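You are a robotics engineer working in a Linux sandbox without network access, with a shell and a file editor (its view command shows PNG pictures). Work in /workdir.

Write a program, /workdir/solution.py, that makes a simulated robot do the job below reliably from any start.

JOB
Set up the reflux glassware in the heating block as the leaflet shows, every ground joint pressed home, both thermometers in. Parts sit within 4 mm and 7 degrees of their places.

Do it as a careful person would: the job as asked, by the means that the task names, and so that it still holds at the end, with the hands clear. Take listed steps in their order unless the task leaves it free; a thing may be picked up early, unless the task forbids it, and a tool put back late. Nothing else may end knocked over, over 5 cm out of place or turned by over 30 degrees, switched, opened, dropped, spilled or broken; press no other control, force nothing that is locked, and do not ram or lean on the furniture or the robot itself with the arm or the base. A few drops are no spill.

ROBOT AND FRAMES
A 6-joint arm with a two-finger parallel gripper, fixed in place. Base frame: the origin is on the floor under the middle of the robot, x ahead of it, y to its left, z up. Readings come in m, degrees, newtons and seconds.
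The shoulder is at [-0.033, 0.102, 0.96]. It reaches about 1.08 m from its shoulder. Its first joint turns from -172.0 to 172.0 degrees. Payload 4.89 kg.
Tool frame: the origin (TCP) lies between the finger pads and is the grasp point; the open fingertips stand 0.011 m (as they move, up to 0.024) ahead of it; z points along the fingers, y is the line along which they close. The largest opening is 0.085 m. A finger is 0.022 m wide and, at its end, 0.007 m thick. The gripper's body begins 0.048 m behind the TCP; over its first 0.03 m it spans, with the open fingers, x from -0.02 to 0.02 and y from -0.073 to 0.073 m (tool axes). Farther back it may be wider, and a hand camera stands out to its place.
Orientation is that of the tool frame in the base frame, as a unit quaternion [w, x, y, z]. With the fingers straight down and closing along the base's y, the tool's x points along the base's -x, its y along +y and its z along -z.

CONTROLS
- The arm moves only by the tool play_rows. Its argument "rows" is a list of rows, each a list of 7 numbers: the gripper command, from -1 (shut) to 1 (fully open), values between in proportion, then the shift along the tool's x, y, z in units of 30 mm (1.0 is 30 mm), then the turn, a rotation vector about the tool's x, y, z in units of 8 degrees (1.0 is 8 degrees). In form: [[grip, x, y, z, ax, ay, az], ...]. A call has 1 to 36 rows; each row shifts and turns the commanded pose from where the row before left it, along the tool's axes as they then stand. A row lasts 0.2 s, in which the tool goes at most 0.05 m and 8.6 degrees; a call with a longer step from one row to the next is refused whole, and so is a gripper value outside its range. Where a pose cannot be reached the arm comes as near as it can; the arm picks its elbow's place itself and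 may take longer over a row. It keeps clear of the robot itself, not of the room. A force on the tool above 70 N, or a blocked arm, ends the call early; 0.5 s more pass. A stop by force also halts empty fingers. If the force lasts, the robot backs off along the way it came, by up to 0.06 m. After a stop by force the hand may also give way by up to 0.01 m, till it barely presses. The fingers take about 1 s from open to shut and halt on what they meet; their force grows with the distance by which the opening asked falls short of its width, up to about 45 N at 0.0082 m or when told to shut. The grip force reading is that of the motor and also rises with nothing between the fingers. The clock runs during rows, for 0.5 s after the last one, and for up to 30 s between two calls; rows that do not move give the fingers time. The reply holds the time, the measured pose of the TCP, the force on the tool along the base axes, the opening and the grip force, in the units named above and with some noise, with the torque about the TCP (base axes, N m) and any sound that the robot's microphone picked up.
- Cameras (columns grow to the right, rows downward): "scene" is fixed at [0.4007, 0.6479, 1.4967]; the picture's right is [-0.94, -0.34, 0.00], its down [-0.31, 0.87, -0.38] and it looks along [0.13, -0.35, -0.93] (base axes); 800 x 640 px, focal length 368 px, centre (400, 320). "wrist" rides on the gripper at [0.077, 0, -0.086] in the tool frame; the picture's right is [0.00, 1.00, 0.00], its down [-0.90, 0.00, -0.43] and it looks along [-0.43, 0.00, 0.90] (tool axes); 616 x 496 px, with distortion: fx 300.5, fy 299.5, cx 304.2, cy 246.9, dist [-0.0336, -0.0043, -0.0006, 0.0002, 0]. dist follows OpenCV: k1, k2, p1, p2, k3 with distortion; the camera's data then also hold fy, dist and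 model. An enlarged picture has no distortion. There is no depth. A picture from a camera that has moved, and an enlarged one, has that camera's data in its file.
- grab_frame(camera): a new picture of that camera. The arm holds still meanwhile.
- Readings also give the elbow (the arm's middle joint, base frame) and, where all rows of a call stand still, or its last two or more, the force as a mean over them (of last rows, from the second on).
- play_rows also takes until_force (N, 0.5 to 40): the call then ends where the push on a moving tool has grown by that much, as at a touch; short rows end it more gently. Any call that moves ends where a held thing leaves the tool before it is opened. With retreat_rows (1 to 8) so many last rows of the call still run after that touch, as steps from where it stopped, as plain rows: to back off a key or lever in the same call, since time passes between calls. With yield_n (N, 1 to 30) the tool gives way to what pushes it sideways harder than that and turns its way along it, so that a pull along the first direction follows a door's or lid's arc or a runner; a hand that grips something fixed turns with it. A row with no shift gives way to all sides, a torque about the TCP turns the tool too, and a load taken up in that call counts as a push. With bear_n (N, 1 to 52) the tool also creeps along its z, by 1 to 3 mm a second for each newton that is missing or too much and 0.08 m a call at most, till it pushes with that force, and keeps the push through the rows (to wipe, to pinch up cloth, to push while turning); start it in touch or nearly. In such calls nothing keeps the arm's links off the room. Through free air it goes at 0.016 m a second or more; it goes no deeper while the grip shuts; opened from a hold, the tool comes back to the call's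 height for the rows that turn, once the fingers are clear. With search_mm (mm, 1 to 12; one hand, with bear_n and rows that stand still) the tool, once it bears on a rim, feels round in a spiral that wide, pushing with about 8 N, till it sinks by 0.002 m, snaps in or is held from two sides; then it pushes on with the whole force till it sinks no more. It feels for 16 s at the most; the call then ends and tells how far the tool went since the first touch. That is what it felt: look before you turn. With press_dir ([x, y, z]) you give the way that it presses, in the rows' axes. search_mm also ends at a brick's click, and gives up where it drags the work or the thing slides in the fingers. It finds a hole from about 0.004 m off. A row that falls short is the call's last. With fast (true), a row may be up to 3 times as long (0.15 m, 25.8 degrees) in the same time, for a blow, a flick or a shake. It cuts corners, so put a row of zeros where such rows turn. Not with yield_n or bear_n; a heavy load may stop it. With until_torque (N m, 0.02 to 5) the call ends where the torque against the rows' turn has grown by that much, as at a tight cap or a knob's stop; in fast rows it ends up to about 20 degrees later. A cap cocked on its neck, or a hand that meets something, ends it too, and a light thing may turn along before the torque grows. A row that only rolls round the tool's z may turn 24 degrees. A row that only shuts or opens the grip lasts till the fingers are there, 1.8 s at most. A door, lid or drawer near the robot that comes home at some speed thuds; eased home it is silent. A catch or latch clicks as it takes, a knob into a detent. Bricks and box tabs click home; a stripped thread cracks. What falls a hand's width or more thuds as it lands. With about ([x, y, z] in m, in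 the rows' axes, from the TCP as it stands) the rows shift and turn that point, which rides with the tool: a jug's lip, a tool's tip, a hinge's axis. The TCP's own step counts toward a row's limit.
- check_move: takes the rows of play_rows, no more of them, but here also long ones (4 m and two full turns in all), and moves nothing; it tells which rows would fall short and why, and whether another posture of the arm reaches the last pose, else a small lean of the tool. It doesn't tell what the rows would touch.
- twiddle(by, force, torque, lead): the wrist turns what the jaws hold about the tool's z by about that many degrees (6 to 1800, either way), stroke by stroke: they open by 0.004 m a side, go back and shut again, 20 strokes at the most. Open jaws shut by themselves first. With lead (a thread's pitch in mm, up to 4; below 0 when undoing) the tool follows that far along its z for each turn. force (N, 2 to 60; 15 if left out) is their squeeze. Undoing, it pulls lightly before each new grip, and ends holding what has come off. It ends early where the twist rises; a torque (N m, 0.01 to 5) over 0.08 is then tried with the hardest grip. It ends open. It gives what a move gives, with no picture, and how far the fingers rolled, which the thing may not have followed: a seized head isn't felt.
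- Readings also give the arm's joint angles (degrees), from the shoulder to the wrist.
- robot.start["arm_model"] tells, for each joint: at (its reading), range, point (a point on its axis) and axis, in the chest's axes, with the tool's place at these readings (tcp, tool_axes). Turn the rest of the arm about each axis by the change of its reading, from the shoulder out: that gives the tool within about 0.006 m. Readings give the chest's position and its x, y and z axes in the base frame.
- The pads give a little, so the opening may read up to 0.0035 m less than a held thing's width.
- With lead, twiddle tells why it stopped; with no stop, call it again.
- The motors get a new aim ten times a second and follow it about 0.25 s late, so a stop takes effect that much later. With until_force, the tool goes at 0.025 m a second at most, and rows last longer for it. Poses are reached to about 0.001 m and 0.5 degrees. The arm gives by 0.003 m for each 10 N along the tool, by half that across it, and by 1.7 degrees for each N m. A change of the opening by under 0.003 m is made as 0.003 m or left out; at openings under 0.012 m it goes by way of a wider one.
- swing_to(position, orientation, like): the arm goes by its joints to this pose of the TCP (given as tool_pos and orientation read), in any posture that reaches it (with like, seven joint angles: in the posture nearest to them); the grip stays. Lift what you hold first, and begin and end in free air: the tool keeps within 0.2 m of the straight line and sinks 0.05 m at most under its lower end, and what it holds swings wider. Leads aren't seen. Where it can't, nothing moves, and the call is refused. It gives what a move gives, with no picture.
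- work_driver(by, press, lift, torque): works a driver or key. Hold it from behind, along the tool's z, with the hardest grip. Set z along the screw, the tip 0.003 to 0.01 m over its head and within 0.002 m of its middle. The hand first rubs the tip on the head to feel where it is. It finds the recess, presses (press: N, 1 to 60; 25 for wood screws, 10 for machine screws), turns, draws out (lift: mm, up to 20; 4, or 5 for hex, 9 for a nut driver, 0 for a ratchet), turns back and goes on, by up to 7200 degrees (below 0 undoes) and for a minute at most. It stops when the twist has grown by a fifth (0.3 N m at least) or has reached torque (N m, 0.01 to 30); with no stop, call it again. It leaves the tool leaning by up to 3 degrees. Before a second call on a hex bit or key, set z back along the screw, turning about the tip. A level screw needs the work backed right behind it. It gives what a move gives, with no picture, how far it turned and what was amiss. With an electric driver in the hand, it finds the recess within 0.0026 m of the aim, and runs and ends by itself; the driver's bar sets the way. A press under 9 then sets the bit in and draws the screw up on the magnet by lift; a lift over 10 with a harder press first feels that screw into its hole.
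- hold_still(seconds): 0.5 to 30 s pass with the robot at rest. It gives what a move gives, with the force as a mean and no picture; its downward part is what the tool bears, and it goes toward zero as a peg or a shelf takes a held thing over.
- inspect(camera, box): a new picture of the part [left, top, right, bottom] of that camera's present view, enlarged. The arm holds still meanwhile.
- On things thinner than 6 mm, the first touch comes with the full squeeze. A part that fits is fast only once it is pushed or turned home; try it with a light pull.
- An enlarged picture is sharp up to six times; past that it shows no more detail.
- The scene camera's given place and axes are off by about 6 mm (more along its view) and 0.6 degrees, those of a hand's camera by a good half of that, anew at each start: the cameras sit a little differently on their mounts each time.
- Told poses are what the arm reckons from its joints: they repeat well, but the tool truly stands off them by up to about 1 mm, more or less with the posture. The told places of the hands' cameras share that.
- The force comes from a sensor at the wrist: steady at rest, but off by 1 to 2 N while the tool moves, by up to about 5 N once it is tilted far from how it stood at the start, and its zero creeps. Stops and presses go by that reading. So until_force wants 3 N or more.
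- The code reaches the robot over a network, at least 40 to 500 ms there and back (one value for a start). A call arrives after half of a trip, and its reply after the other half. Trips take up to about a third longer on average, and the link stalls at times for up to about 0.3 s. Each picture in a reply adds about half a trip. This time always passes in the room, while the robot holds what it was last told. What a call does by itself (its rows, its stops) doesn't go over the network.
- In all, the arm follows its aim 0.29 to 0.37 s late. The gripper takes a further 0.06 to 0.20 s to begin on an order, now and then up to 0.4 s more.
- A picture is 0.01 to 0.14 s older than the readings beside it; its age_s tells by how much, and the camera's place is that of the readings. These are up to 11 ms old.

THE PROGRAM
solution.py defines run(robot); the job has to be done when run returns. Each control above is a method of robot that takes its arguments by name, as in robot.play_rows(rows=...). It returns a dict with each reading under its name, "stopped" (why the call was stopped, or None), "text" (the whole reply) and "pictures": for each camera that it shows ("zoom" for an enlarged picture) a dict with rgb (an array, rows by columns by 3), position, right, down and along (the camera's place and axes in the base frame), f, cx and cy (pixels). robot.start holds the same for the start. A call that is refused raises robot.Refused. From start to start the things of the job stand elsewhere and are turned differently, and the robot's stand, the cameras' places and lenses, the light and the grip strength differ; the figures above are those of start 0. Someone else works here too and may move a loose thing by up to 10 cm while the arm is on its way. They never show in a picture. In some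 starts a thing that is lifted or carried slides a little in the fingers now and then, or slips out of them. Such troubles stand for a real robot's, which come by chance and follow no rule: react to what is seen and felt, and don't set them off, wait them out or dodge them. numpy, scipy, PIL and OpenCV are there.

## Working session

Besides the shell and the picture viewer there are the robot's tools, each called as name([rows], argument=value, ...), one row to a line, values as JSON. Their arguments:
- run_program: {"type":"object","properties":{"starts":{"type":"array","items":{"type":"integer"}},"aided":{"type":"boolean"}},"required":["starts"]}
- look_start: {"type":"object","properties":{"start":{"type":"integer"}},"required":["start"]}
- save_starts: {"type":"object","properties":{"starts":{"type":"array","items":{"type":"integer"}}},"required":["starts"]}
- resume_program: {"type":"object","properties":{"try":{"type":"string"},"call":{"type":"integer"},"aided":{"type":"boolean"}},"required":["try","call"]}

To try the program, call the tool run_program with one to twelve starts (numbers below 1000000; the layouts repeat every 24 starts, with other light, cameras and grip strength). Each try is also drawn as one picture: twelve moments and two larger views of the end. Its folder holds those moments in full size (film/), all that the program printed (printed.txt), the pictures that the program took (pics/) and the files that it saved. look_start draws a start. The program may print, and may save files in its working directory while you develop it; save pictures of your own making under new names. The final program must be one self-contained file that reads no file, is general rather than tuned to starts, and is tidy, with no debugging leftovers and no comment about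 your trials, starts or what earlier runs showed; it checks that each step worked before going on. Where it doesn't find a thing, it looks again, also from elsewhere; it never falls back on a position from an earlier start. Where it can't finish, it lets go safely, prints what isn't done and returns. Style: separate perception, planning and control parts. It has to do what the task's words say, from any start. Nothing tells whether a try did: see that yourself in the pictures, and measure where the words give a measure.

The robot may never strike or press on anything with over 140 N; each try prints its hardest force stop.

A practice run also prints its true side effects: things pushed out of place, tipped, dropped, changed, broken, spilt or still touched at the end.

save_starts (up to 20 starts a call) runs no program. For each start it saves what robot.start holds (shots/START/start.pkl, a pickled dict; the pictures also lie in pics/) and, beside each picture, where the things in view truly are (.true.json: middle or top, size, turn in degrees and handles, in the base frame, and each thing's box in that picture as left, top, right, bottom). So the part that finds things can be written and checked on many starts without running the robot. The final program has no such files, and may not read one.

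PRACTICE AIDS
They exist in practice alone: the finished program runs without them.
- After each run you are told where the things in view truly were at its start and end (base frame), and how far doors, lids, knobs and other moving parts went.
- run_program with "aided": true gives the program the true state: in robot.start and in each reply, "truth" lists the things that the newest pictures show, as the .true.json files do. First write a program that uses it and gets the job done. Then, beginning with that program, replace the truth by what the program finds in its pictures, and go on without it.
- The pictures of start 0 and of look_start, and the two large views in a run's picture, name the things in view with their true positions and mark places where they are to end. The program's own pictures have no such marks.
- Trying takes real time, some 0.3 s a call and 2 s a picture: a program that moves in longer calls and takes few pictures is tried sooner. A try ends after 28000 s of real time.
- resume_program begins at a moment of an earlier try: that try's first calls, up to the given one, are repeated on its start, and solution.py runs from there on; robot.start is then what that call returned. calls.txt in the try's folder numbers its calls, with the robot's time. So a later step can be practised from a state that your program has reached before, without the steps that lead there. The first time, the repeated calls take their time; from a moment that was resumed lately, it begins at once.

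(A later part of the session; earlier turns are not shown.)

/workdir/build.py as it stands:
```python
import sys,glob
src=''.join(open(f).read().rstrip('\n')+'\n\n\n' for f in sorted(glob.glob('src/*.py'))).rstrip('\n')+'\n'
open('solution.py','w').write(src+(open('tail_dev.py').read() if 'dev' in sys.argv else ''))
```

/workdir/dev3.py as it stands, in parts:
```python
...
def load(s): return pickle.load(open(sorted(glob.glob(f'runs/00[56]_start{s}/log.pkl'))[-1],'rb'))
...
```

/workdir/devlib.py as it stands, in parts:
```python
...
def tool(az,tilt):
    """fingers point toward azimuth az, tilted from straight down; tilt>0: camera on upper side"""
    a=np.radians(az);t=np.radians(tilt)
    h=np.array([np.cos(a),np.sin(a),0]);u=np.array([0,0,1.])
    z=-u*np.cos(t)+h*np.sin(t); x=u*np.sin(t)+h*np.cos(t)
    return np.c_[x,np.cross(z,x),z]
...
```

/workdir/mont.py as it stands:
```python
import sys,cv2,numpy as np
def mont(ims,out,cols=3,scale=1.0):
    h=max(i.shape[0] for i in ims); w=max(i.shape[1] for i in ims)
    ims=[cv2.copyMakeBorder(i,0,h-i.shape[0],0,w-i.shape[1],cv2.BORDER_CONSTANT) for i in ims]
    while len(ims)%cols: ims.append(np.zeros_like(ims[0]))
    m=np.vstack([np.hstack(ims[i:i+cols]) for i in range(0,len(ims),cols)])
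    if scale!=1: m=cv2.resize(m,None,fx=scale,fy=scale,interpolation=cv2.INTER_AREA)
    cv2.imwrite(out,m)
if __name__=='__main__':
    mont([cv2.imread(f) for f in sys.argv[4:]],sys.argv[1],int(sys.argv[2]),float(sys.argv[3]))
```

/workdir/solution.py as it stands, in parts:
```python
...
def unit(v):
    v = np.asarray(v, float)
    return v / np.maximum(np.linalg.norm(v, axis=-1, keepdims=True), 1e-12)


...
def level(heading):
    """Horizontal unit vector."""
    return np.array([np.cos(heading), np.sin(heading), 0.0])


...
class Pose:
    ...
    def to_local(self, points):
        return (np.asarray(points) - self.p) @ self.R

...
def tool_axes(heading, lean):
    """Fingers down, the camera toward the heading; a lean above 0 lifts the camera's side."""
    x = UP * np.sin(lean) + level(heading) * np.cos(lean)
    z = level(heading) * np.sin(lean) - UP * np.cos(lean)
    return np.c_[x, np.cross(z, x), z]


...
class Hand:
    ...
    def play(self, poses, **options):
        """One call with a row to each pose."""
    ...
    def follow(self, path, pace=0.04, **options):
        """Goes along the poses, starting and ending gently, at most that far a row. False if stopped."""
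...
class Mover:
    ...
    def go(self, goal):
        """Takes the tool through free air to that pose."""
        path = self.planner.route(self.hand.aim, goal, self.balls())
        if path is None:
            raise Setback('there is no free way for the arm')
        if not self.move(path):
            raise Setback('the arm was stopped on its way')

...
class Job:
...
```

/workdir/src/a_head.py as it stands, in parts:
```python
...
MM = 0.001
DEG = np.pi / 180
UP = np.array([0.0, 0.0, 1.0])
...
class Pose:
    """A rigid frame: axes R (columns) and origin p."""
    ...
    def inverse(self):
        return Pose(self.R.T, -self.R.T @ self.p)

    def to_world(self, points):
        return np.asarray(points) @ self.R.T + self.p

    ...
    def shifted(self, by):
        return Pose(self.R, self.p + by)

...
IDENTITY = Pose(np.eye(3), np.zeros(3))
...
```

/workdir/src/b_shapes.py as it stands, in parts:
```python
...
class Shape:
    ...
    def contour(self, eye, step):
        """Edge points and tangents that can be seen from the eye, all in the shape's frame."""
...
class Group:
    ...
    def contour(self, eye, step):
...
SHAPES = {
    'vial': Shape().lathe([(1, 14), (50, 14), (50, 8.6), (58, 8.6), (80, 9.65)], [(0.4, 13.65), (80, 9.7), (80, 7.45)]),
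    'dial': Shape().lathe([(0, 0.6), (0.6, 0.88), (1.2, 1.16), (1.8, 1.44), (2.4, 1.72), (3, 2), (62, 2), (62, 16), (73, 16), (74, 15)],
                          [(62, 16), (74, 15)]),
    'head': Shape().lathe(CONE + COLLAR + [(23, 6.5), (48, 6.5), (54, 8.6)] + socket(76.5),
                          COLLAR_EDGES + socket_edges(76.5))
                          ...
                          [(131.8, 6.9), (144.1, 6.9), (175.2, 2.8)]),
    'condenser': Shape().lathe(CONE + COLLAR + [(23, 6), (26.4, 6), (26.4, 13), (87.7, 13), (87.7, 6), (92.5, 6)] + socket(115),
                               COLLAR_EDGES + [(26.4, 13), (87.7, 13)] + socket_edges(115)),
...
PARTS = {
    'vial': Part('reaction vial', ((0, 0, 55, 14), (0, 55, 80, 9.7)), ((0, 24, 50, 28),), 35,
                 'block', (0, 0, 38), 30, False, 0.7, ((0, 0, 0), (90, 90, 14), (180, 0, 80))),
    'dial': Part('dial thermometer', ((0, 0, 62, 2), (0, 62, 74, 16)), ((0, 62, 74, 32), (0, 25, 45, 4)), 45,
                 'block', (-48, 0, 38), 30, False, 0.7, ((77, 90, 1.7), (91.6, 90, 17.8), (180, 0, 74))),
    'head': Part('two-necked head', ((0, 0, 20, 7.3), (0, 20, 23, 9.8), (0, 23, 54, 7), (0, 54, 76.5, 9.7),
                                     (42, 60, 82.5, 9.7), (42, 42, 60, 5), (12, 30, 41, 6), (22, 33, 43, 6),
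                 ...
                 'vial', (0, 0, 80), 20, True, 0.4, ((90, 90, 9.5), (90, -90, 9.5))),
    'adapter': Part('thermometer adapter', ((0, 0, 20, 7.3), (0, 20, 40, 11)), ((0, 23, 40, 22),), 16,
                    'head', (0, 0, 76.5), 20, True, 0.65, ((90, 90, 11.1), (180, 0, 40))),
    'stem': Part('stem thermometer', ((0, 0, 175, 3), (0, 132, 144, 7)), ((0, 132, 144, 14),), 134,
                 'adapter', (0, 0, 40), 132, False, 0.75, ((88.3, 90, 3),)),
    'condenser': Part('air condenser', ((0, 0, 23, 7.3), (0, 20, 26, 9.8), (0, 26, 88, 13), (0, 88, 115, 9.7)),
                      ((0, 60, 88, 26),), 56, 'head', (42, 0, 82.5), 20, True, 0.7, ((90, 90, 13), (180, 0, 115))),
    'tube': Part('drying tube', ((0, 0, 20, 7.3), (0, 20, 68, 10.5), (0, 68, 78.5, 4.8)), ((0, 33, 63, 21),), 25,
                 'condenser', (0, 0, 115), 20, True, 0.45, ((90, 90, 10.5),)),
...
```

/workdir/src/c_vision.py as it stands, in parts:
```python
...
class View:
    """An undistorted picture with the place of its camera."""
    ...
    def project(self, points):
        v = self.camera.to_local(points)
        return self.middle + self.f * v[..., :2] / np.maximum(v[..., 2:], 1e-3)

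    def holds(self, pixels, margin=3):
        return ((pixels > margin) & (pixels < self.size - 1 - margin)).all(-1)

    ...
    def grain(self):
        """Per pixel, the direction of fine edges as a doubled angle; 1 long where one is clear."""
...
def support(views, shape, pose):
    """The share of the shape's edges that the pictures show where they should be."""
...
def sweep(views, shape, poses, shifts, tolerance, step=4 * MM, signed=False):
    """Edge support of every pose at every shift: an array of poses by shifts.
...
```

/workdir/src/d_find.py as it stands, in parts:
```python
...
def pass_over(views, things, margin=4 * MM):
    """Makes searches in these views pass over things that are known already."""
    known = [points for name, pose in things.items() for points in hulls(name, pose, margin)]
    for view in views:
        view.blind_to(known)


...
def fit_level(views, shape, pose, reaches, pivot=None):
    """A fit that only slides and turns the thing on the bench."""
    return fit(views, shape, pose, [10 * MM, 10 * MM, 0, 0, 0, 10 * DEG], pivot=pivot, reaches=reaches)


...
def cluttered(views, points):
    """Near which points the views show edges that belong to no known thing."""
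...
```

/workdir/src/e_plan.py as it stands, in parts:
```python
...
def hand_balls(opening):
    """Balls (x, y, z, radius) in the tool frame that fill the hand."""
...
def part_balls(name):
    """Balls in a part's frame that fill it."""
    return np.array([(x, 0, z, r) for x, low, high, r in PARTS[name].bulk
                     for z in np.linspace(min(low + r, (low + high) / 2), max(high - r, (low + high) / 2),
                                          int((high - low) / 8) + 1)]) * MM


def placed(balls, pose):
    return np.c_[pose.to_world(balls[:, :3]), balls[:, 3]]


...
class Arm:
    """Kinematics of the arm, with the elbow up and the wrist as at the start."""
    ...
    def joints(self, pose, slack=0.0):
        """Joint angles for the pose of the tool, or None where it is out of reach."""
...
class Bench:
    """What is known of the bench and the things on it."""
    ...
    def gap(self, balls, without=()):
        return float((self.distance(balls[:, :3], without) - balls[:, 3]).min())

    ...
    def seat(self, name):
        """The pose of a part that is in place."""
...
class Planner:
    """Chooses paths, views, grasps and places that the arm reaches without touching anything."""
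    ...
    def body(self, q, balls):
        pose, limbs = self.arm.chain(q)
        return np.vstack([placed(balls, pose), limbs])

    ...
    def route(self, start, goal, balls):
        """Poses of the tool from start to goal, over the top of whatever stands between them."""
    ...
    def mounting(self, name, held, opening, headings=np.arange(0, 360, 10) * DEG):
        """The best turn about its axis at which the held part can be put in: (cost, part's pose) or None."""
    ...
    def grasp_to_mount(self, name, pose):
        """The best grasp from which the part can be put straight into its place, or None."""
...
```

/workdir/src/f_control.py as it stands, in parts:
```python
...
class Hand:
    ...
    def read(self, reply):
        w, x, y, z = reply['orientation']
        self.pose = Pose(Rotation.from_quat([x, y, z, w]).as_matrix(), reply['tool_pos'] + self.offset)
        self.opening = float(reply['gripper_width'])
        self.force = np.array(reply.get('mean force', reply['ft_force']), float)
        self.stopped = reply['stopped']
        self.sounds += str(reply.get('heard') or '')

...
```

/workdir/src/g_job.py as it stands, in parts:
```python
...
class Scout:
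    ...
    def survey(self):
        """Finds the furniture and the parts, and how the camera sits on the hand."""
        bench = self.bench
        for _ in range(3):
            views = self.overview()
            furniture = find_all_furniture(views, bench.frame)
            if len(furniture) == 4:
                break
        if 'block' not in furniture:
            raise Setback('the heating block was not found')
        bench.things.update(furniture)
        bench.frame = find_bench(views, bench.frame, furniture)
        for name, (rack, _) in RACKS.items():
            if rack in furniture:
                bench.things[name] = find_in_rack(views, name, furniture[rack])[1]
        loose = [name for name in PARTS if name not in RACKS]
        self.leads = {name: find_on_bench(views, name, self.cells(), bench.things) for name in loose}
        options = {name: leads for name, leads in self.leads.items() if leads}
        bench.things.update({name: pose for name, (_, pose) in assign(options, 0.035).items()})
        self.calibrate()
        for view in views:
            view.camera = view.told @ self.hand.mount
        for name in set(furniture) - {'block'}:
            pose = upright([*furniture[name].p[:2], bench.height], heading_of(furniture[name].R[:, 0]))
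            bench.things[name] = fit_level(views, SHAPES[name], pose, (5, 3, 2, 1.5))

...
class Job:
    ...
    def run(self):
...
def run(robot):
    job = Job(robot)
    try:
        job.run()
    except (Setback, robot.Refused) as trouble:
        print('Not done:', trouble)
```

```bash
cd /workdir && head -60 runs/017_start3/printed.txt; ls runs/017_start3; du -sh runs/017_start3/*
```

```text
[ 16 p8  ]    find_all_furniture ['leaflet', 'block', 'low rack', 'high rack'] 9.6s
[ 16 p8  ]    find_on_bench vial 0.72 0.46 0.45 0.41 5.5s
[ 16 p8  ]    find_on_bench dial 1.07 0.70 0.46 0.39 10.1s
[ 16 p8  ]    find_on_bench head 0.46 0.44 0.40 0.40 12.9s
[ 16 p8  ]    find_on_bench adapter 0.82 0.77 0.60 0.9s
[ 16 p8  ]    find_on_bench tube 0.64 0.60 0.60 0.57 4.9s
[ 29 p14 ]    calibrate [ 0.6 -1.1  1. ] [-0.1  0.4  0.3] z 0.7406 err [-1.3 -0.6  0.6] tilt 0.0/0 yaw 12.1/12.0 0.96 0.96 0.96 0.92 0.97 0.95 1.0s
[ 29 p14 ] == vial clock 0 cpu 50
[ 31 p15 ]    find_on_bench vial 1.00 0.58 0.33 0.30 err [-0.6  0.1  0.6] tilt 0.0/0 0.2s
[ 33 p16 ]    refine vial 0.94 err [-0.7 -0.2  0.6] tilt 0.0/0 0.1s
[ 33 p16 ]    grasp_to_mount vial cost 0.0 lean 0 open 14 2.7s
[ 38 p17 ]    close_on [-0.4  0.1 -0. ] w 27.6 F [-0.1  0.1  0.8] 0.0s
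[ 43 p19 ]    find_in_hand vial 1.03 d [-0.2 -0.4 -0.1] [-0.2 -0.   0. ] prior err [-0.5 -0.9  0.7] tilt 0.1/0 post err [-1.1 -1.1  0.9] tilt 0.2/0 0.4s
[ 46 p19 ]    trim [ 0.  -0.6  0.1] [-0.2 -0.  -0. ] 0.0s
[ 49 p19 ]    move touch(4) to seat [ 0.2 -0.5  0.3] F [-0.8  0.1  0.6] w 27.6 0.0s
[ 57 p23 ]    place_block err [-1.1 -0.2  0.7] tilt 0.0/0 yaw 12.2/12.0 0.0s
[ 57 p23 ]    find_stack lean [-0.1  0. ] yaw 0.0 vial err [-1.  -0.7  0.4] tilt 0.1/0 0.3s
[ 57 p23 ]    find_in_seat vial 0.93 proud -0.2 side [-0.1  0.1] err [-0.9 -0.7  0.2] tilt 0.1/0 0.1s
[ 57 p23 ] == dial clock 0 cpu 57
[ 59 p24 ]    find_on_bench dial 1.03 0.70 0.44 0.39 err [-0.8 -0.2  0.7] tilt 77.0/77 0.3s
[ 61 p25 ]    refine dial 1.03 err [-0.9 -0.2  0.6] tilt 77.0/77 0.1s
[ 61 p25 ]    grasp_to_mount dial cost 0.0 lean 32 open 14 1.0s
[ 66 p26 ]    close_on [-0.1 -0.3 -0.1] w 31.6 F [ 2.  -1.3  0.1] 0.0s
[ 71 p28 ]    find_in_hand dial 1.19 d [-0.  -0.1  0.2] [-0.3 -0.   0.2] prior err [-0.7  0.3  1.4] tilt 0.3/0 post err [-0.6 -0.   1.3] tilt 0.3/0 0.5s
[ 74 p28 ]    trim [-0.2 -0.2  0.2] [ 0.3  0.1 -0.3] 0.0s
[ 77 p28 ]    move touch(4) to seat [0.1 0.1 0.6] F [ 0.8 -0.9  1.4] w 31.6 0.0s
[ 85 p32 ]    place_block err [-1.  -0.3  0.7] tilt 0.0/0 yaw 12.1/12.0 0.0s
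[ 85 p32 ]    find_stack lean [-0.  -0.3] yaw -0.0 vial err [-1.1 -0.7  0.5] tilt 0.3/0 0.3s
[ 85 p32 ]    find_in_seat dial 1.20 proud 0.2 side [-0.1  0.1] err [-0.4  0.2  0.9] tilt 2.1/2 0.1s
[ 85 p32 ] == head clock 0 cpu 63
[ 87 p33 ]    find_on_bench head 0.36 0.25 0.22 0.12 err [-28.    1.7   1.3] tilt 90.0/90 yaw -74.1/-162.0 0.4s
[ 89 p34 ]    find_on_bench head 0.53 0.53 0.47 0.38 err [ 87.  -84.4   1.3] tilt 90.0/90 yaw 21.7/-162.0 1.1s
[ 91 p35 ]    find_on_bench head 0.32 0.25 0.24 0.18 err [-28.5   2.6   1.3] tilt 90.0/90 yaw -74.3/-162.0 0.4s
[ 93 p36 ]    find_on_bench head 1.08 0.37 0.32 0.32 err [-0.9  0.1  1.3] tilt 90.0/90 yaw -161.9/-162.0 0.4s
[ 95 p37 ]    refine head 1.09 err [-0.9  0.1  1.3] tilt 90.0/90 yaw -162.1/-162.0 0.2s
[ 95 p37 ]    grasp_to_mount head cost 0.8 lean 38 open 14 0.7s
[100 p38 ]    close_on [-0.2 -0.2  0.1] w 18.9 F [-0.1 -0.   1.9] 0.0s
[105 p40 ]    find_in_hand head 0.80 d [-0.5  0.4 -0.2] [-0.2 -0.1  0.2] prior err [-0.3  1.1  0.6] tilt 0.4/1 yaw 12.1/12.0 post err [0.  0.7 1.1] tilt 0.4/1 yaw 11.7/12.0 1.0s
[108 p40 ]    trim [ 0.  -0.9  0.7] [-0.2  0.1  0. ] 0.0s
[110 p40 ]    move touch(4) to seat [-0.7 -0.8 19.9] F [-1.   0.4  2.4] w 18.9 0.0s
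[113 p42 ]    find_in_hand head 1.01 d [-1.  -1.   0.6] [ 0.5 -0.4 -0.4] prior err [-0.3  0.7  1.1] tilt 0.2/1 yaw 12.2/13.0 post err [-0.7  0.1  1. ] tilt 0.9/1 yaw 13.0/13.0 1.1s
[116 p42 ]    trim [0.7 0.2 0.1] [-0.1 -0.2  0.2] 0.0s
[119 p42 ]    move touch(4) to seat [1.3 0.  1.6] F [-1.2 -0.1  2.3] w 18.9 0.0s
[120 p42 ]    heard snap
[121 p42 ]    move touch(17) to seat [0.9 0.3 0.4] F [-1.8 -0.   2. ] w 18.9 0.0s
[129 p46 ]    place_block err [-1.3  0.   0.7] tilt 0.0/0 yaw 12.1/12.0 0.0s
[129 p46 ]    find_stack lean [-0.1 -0.1] yaw 0.0 head err [-0.8 -0.   0.7] tilt 0.1/0 yaw 12.1/12.0 1.0s
[129 p46 ]    find_in_seat head 1.18 proud -0.0 side [ 0.1 -0. ] err [-0.8 -0.   0.7] tilt 0.1/0 yaw 12.1/12.0 0.1s
[129 p46 ] == adapter clock 0 cpu 75
[131 p47 ]    find_on_bench adapter 1.11 0.51 0.45 err [-0.8  0.3  0.8] tilt 90.0/90 0.2s
[133 p48 ]    refine adapter 1.10 err [-0.6  0.1  0.8] tilt 90.0/90 0.1s
[133 p48 ]    grasp_to_mount adapter cost 0.1 lean 38 open 14 1.0s
[138 p49 ]    close_on [ 0.2 -0.1  0.2] w 22.0 F [ 1.5 -1.1 -0.8] 0.0s
[143 p51 ]    find_in_hand adapter 1.09 d [ 0.  -0.4  0.1] [-0.2  0.   0.2] prior err [-0.5  0.6  1.7] tilt 0.1/0 post err [-1.   0.5  1.6] tilt 0.2/0 0.4s
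[146 p51 ]    trim [-0.1 -0.4  0.1] [ 0.  -0.2 -0.1] 0.0s
[149 p51 ]    move touch(4) to seat [0.5 0.2 2.2] F [-1.6  0.9  2.9] w 22.0 0.0s
[150 p51 ]    heard snap
[151 p51 ]    move touch(17) to seat [0.6 0.4 0.9] F [-0.9  0.3  1.6] w 22.0 0.0s
[159 p55 ]    place_block err [-0.8  0.   0.7] tilt 0.0/0 yaw 12.2/12.0 0.0s
[159 p55 ]    find_stack lean [-0.2 -0.3] yaw 0.3 adapter err [-0.5 -0.7  0. ] tilt 0.3/0 1.3s
calls.txt
film
film.png
log.pkl
pics
printed.txt
solution.py
4.0K	runs/017_start3/calls.txt
2.7M	runs/017_start3/film
1.3M	runs/017_start3/film.png
33M	runs/017_start3/log.pkl
26M	runs/017_start3/pics
8.0K	runs/017_start3/printed.txt
92K	runs/017_start3/solution.py
```

```bash
cd /workdir && cat > rp.py <<'E'
import glob,pickle,sys,time
for f in sorted(glob.glob('src/*.py')): exec(open(f).read())
from mont import mont
np.set_printoptions(linewidth=200,suppress=True,precision=2)
NAMES={'vial':'reaction vial','dial':'dial thermometer','head':'two-necked head','adapter':'thermometer adapter','stem':'stem thermometer','condenser':'air condenser','tube':'drying tube','block':'heating block'}
class Log:
    def __init__(s,run):
        s.dir=sorted(glob.glob(f'runs/{run}*'))[-1] if not run.startswith('runs') else run
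        s.pics,s.calls=pickle.load(open(s.dir+'/log.pkl','rb')); s.v={}
    def view(s,i,mount=IDENTITY):
        if i not in s.v:
            p=dict(s.pics[i][0]); p['rgb']=cv2.imdecode(p['rgb'],1); s.v[i]=View(p,mount); s.v[i].index=i
        s.v[i].camera=s.v[i].told@mount
        return s.v[i]
    def truth(s,i,name): return next((t for t in s.pics[i][1] or [] if t['name']==NAMES.get(name,name)),None)
    def un(s,o):
        if isinstance(o,tuple) and o and isinstance(o[0],str) and o[0]=='View': return s.view(o[1],s.un(o[2]))
        if isinstance(o,tuple) and o and isinstance(o[0],str) and o[0]=='Pose': return Pose(o[1],o[2])
        if isinstance(o,dict): return {k:s.un(v) for k,v in o.items()}
        if isinstance(o,list): return [s.un(v) for v in o]
        if isinstance(o,tuple): return tuple(s.un(v) for v in o)
        return o
    def each(s,name):
        for c in s.calls:
            if c[0]==name: yield s.un(c[1:])
    def planner(s,name):
        th,fr,_=[c for c in s.each('bench') if c[2]==name][-1]
        return Planner(Arm(pickle.load(open('shots/3/start.pkl','rb'))),Bench(fr,th,list(PARTS)[:list(PARTS).index(name)]))
def overlay(view,items,zoom=1,gamma=1):
    im=cv2.resize((255*(view.rgb[...,::-1]/255.)**gamma).astype(np.uint8),None,fx=zoom,fy=zoom,interpolation=cv2.INTER_CUBIC)
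    for k,(shape,pose) in enumerate(items):
        _,px,_=view.contour(SHAPES[shape] if isinstance(shape,str) else shape,pose,1.5*MM)
        for u,v in (px+.5)*zoom-.5:
            if abs(u)<5000 and abs(v)<5000: cv2.circle(im,(int(u*16),int(v*16)),12,[(255,0,255),(0,255,0),(0,200,255)][k%3],-1,cv2.LINE_AA,4)
    return im
def sheet(out,ims,cols,scale=1):
    h=max(i.shape[0] for i in ims); w=max(i.shape[1] for i in ims); rows=-(-len(ims)//cols)
    S=np.zeros((rows*h,cols*w,3),np.uint8)
    for k,i in enumerate(ims): S[k//cols*h:k//cols*h+i.shape[0],k%cols*w:k%cols*w+i.shape[1]]=i
    cv2.imwrite(out,cv2.resize(S,None,fx=scale,fy=scale,interpolation=cv2.INTER_AREA))
E
cat > t1.py <<'E'
from rp import *
L=Log('017'); pl=L.planner('stem')
pose=[r for a,k,r in L.each('refine')][-1][1]; pl.bench.things['stem']=pose
c,g=pl.grasp_to_mount('stem',pose); del pl.bench.things['stem']
st=g.tool.shifted(0.06*pose.axis+0.025*UP); _,seat=pl.mounting('stem',g.part,0.024)
goal=seat.shifted(UP*.15)@g.part.inverse(); balls=np.vstack([hand_balls(0.016),placed(part_balls('stem'),g.part)])
for p in (g.tool,st,goal):
    q=pl.arm.joints(p,5*DEG); print(p.p,None if q is None else (q/DEG,pl.bench.gap(pl.body(q,balls))))
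print(pl.route(st,goal,balls) is not None)
print(L.view(0).rgb.shape)
sheet('v/a.jpg',[overlay(L.view(i),[]) for i in range(8)],4,0.6)
E
python t1.py
```

```text
[0.86 0.38 0.9 ] (array([16.51, 64.6 , 25.14, 89.86, 88.33, 91.52]), -0.025144412242521733)
[0.86 0.38 0.99] None
[0.47 0.51 1.08] (array([ 39.28,  19.77,  75.62,  95.69,  89.88, 102.06]), 0.017997647194977966)
False
(500, 616, 3)
```

View /workdir/v/a.jpg

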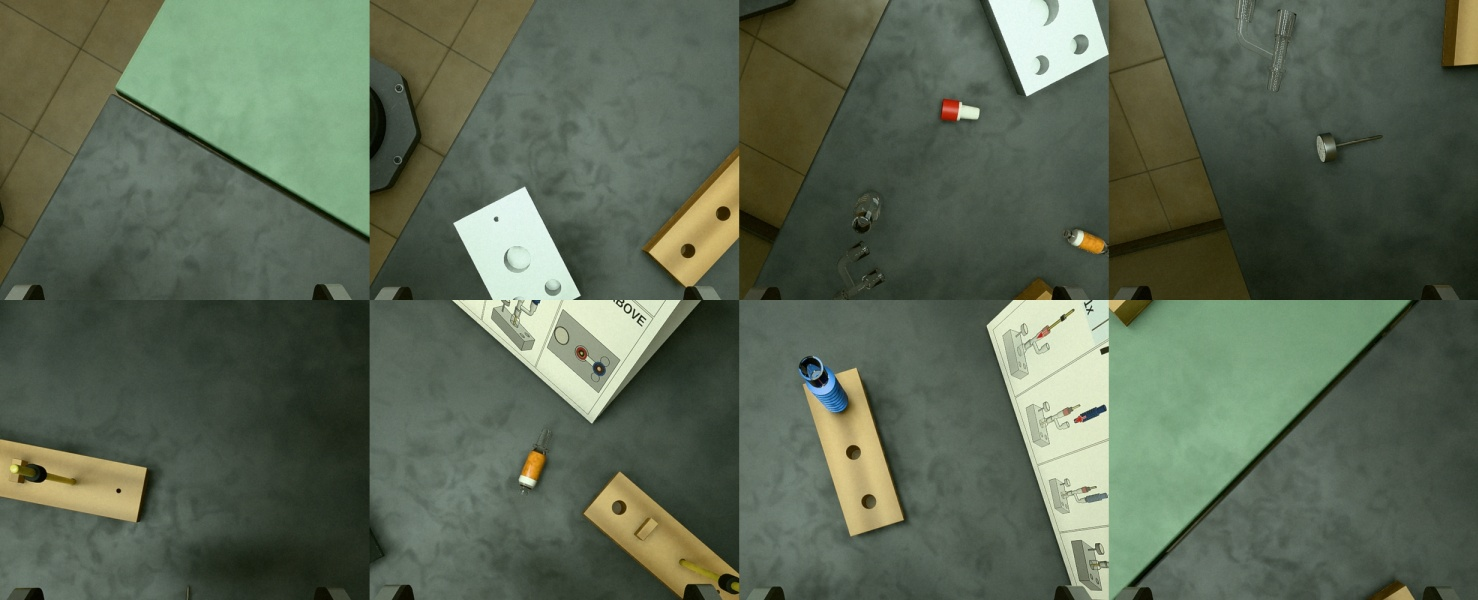

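```bash
cd /workdir && cat > t1.py <<'E'
from rp import *
L=Log('017')
true=[r for a,k,r in L.each('refine') if a[1]=='head'][-1][1]
ims=[]
for a,k,r in L.each('find_on_bench'):
    if a[1]!='head': continue
    V=a[0]; pass_over(V,a[3],3*MM); mid=true.to_world(PARTS['head'].middle)
    print([v.index for v in V],'true',sweep(V,SHAPES['head'],[true],np.zeros((1,3)),0,1.5*MM)/.4,sweep(V,SHAPES['head'],[true],np.zeros((1,3)),1.2*MM,4*MM)/.4,cluttered(V,mid[None]),[round(s,2) for s,_ in r], [round(support([v],SHAPES['head'],fit_level([v],SHAPES['head'],true,(2.5,1.8,1.2,.8),PARTS['head'].middle))/.4,2) for v in V])
    for v in V:
        if v.holds(v.project(mid),-50): 
            ims.append(overlay(v,[('head',r[0][1])],gamma=.7)); g=np.linalg.norm(v.grain(),axis=2)*v.heeded; ims.append(cv2.cvtColor((g*255).astype(np.uint8),cv2.COLOR_GRAY2BGR))
sheet('v/a.jpg',ims[:8],4,0.75)
E
python t1.py
```

```text
[0, 1, 2, 3, 4, 5, 6, 7] true [[0.3]] [[0.26]] [ True] [0.46, 0.44, 0.4, 0.4] [0.0, 0.0, 0.38, 0.31, 0.0, 0.0, 0.0, 0.0]
[32] true [[1.3]] [[0.98]] [ True] [0.36, 0.25, 0.22, 0.12] [1.35]
[33] true [[0.72]] [[0.64]] [False] [0.53, 0.53, 0.47, 0.38] [0.77]
[34] true [[1.25]] [[0.89]] [ True] [0.32, 0.25, 0.24, 0.18] [1.28]
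[35] true [[1.07]] [[0.87]] [ True] [1.08, 0.37, 0.32, 0.32] [1.08]
```

View /workdir/v/a.jpg

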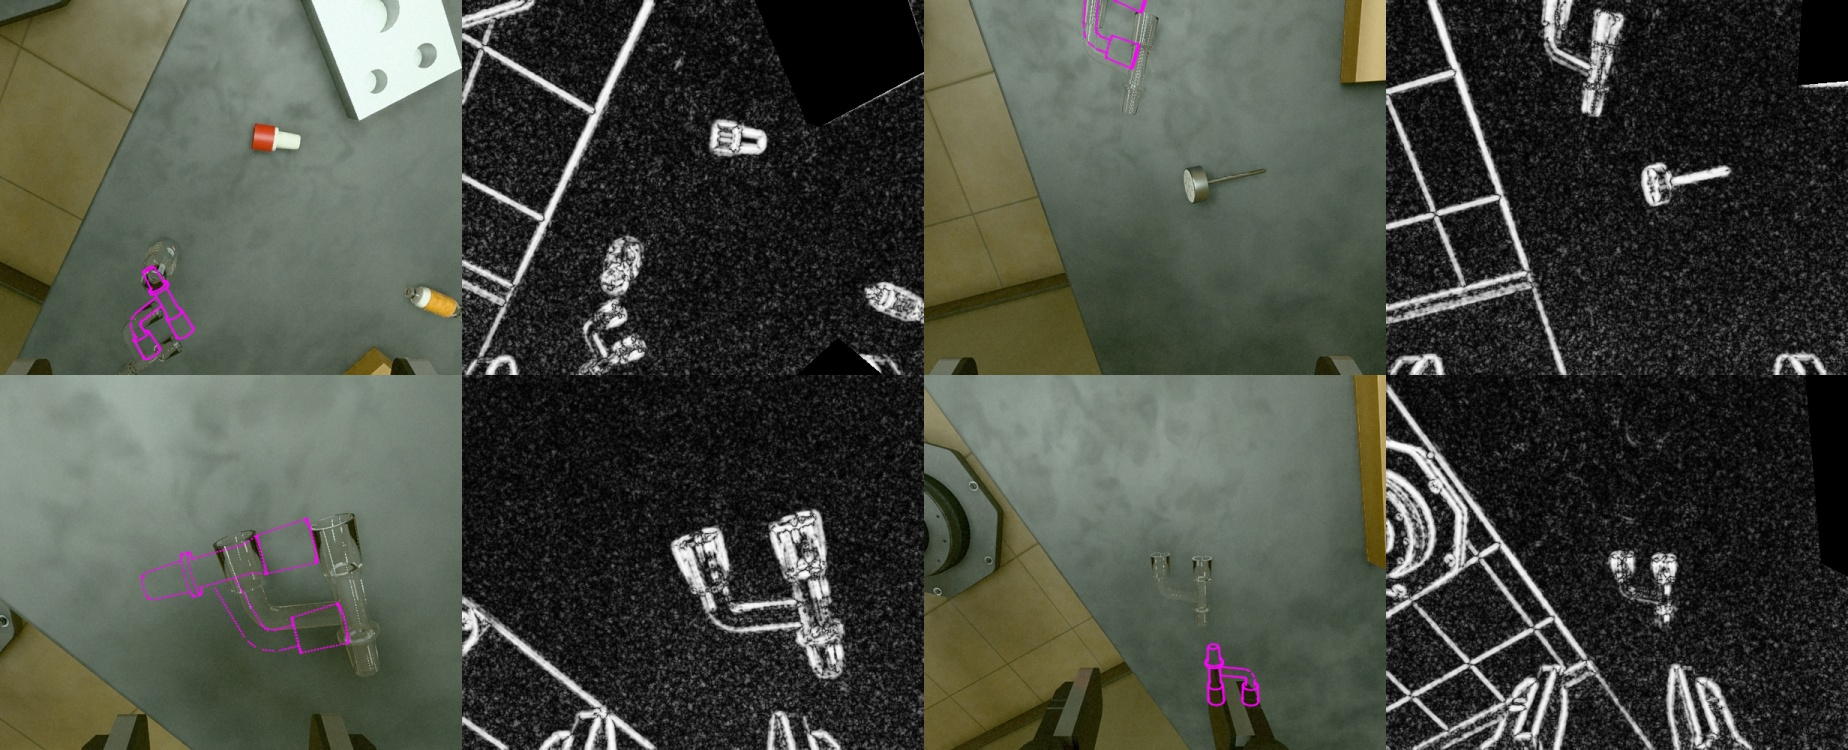

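```bash
cd /workdir && cat > build.py <<'E'
import sys,glob
src=''.join(open(f).read().rstrip('\n')+'\n\n\n' for f in sorted(glob.glob('src/*.py'))).rstrip('\n')+'\n'
for a in sys.argv[1:]: src+=open('tail_dev.py' if a=='dev' else a).read()
open('solution.py','w').write(src)
E
cat > exp4.py <<'E'
def run(robot):
    np.set_printoptions(linewidth=220, suppress=True, precision=1)
    job=Job(robot); hand=job.hand; rng=np.random.default_rng(1); R={}
    for k in range(8):
        tip=UP*1.0+rng.uniform(.6,.75)*level(rng.uniform(30,60)*DEG)
        axes=tool_axes(rng.uniform(-30,120)*DEG,rng.choice([0,38])*DEG)
        goal=Pose(axes,tip+UP*0.06)
        if job.planner.arm.joints(goal) is None: continue
        loc=goal.to_local(tip); tang=np.cross(UP,unit(tip*[1,1,0])); rad=unit(tip*[1,1,0])
        e=lambda dz=0:np.array([(hand.pose.to_world(loc)-tip+UP*dz)@w for w in (rad,tang,UP)])/MM
        for name,off in (('up2',[UP*2*MM]),('up10',[UP*10*MM]),('side',[UP*10*MM+tang*3*MM,UP*7*MM]),('side2',[UP*12*MM+tang*4*MM+rad*4*MM,UP*8*MM]),('direct',[])):
            job.mover.go(goal.shifted(rng.normal(size=3)*0.03+UP*.03)); job.mover.go(goal.shifted(UP*0.015)); hand.follow([goal],0.01); row=[e()]
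            for it in range(4):
                aim=hand.aim.shifted((tip-hand.pose.to_world(loc))*(1 if it or 'side' not in name else 0))
                hand.play([aim.shifted(o) for o in off for _ in range(2)]+[aim,aim]); row.append(e())
            hand.follow([hand.aim.shifted(-UP*0.004)],0.0015,until_force=4); row.append(e(0.004))
            hand.follow([hand.aim.shifted(-UP*0.02)],0.003,until_force=4); row.append(e(0.024))
            R.setdefault(name,[]).append(row)
            if k<2: print(name,*row)
    for n,r in R.items(): print(n,np.round(np.sqrt((np.array(r)[:,:,:2]**2).sum(2).mean(0)),2).tolist(),np.round(np.sqrt((np.array(r)[:,:,:2]**2).sum(2).max(0)),2).tolist())
E
python build.py exp4.py
```

```text
(no output)
```

run_program(starts=[3], aided=true)

```text
start 3: the program ran to its end; ended at 643 s after 318 calls; force stops 0; side effects: none; picture: runs/018_start3/film.png
truly, at the start (base frame, m): heating block middle [0.467, 0.508, 0.759], turned 12.0 degrees; reaction vial middle [0.614, 0.288, 0.78], turned -63.0 degrees; stem thermometer middle [0.861, 0.387, 0.831], turned -56.0 degrees; dial thermometer middle [0.838, 0.195, 0.75], turned -53.0 degrees; two-necked head middle [0.701, 0.23, 0.749], turned -162.0 degrees; thermometer adapter middle [0.539, 0.414, 0.751], turned 68.0 degrees; air condenser middle [0.447, 0.78, 0.811], turned -58.0 degrees; drying tube middle [0.736, 0.537, 0.75], turned -126.0 degrees
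truly, at the end (base frame, m): heating block middle [0.467, 0.508, 0.759], turned 12.0 degrees; stem thermometer middle [0.861, 0.387, 0.831], turned -56.0 degrees; dial thermometer middle [0.838, 0.195, 0.75], turned -53.0 degrees; two-necked head middle [0.701, 0.23, 0.749], turned -162.0 degrees; thermometer adapter middle [0.539, 0.414, 0.751], turned 68.0 degrees; air condenser middle [0.447, 0.78, 0.811], turned -58.0 degrees; drying tube middle [0.736, 0.537, 0.75], turned -126.0 degrees; glassware stand middle [0.476, 0.733, 0.757], turned -58.0 degrees
up2 [-0.3 -0.2 -0.5] [-0.  -0.1  0.4] [-0.2 -0.5 -0.4] [0.  0.7 0.7] [ 0.6 -0.6 -0.9] [ 0.6 -0.7 -0.6] [ 0.7 -0.5 -1.2]
up10 [ 0.1  0.2 -0.2] [ 0.1  0.3 -0.4] [-0.4 -0.5  0.2] [0.1 0.5 0.3] [ 0.2 -0.5 -0.3] [ 0.1 -0.7 -0.3] [ 0.2 -0.5 -0.5]
side [ 0.4 -0.2  0.1] [ 0.2 -0.3 -0.3] [ 0.  -0.2 -0.2] [ 0.  -0.1  0. ] [-0.7 -0.2  0.1] [-0.4 -0.3  0.3] [-0.3 -0.1 -0.1]
side2 [ 0.  -0.4 -0.1] [ 0.2 -0.3 -0.2] [ 0.3 -0.2 -0.2] [-0.7  0.2 -0.1] [ 0.4 -0.1  0.3] [0.1 0.  0.4] [ 0.5  0.1 -0.3]
direct [-0.4 -0.4  0.2] [ 0.7 -0.1 -0.5] [0.  0.1 0.4] [-0.   0.1 -0.8] [0.  0.1 0.6] [-0.3 -0.1  0.6] [-0.4 -0.7  0.1]
up2 [-0.1 -0.8 -0.6] [0.1 0.5 0.5] [0.1 0.5 0.4] [-0.2 -0.8 -0.8] [0.  0.5 0.1] [0.5 0.4 0.1] [ 0.6  0.1 -0.2]
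up10 [ 0.3 -0.5 -0.1] [-0.5 -0.1  0.2] [-0.5 -0.1  0.2] [ 0.8  0.  -0.3] [-0.3  0.4 -0.6] [-0.3  0.5  0. ] [-0.2  0.6 -0.2]
side [ 0.3 -0.2 -0.2] [ 0.1 -0.1 -0.2] [ 0.  -0.3  0. ] [-0.  -0.2  0.2] [0.3 0.5 0. ] [0.3 0.3 0. ] [ 0.1  0.5 -0.2]
side2 [ 0.2 -0.  -0.3] [-0.1 -0.2  0.1] [ 0.  -0.1  0. ] [ 0.2 -0.   0.1] [-0.6  0.3 -0.6] [-0.4  0.1 -0.1] [ 0.4  0.2 -0.3]
direct [-0.1 -0.3 -0.1] [-0.1 -0.4  0. ] [ 0.2  0.9 -0.1] [-0.2 -0.1 -0.2] [-0.2 -0.  -0.3] [ 1.  -0.4  0.6] [ 0.8 -0.6  0.6]
up2 [0.54, 0.42, 0.65, 0.55, 0.82, 0.8, 0.82] [0.82, 0.73, 1.02, 0.82, 1.14, 1.14, 1.09]
up10 [0.52, 0.66, 0.49, 0.51, 0.55, 0.62, 0.5] [0.71, 1.13, 0.61, 0.82, 0.75, 0.91, 0.74]
side [0.57, 0.49, 0.48, 0.42, 0.5, 0.4, 0.56] [1.02, 1.01, 0.83, 0.75, 0.75, 0.51, 1.1]
side2 [0.43, 0.22, 0.26, 0.41, 0.62, 0.44, 0.51] [0.75, 0.33, 0.35, 0.78, 0.99, 0.88, 0.86]
direct [0.41, 0.52, 0.64, 0.41, 0.51, 0.67, 0.64] [0.54, 0.72, 0.96, 0.53, 1.12, 1.1, 0.99]
```

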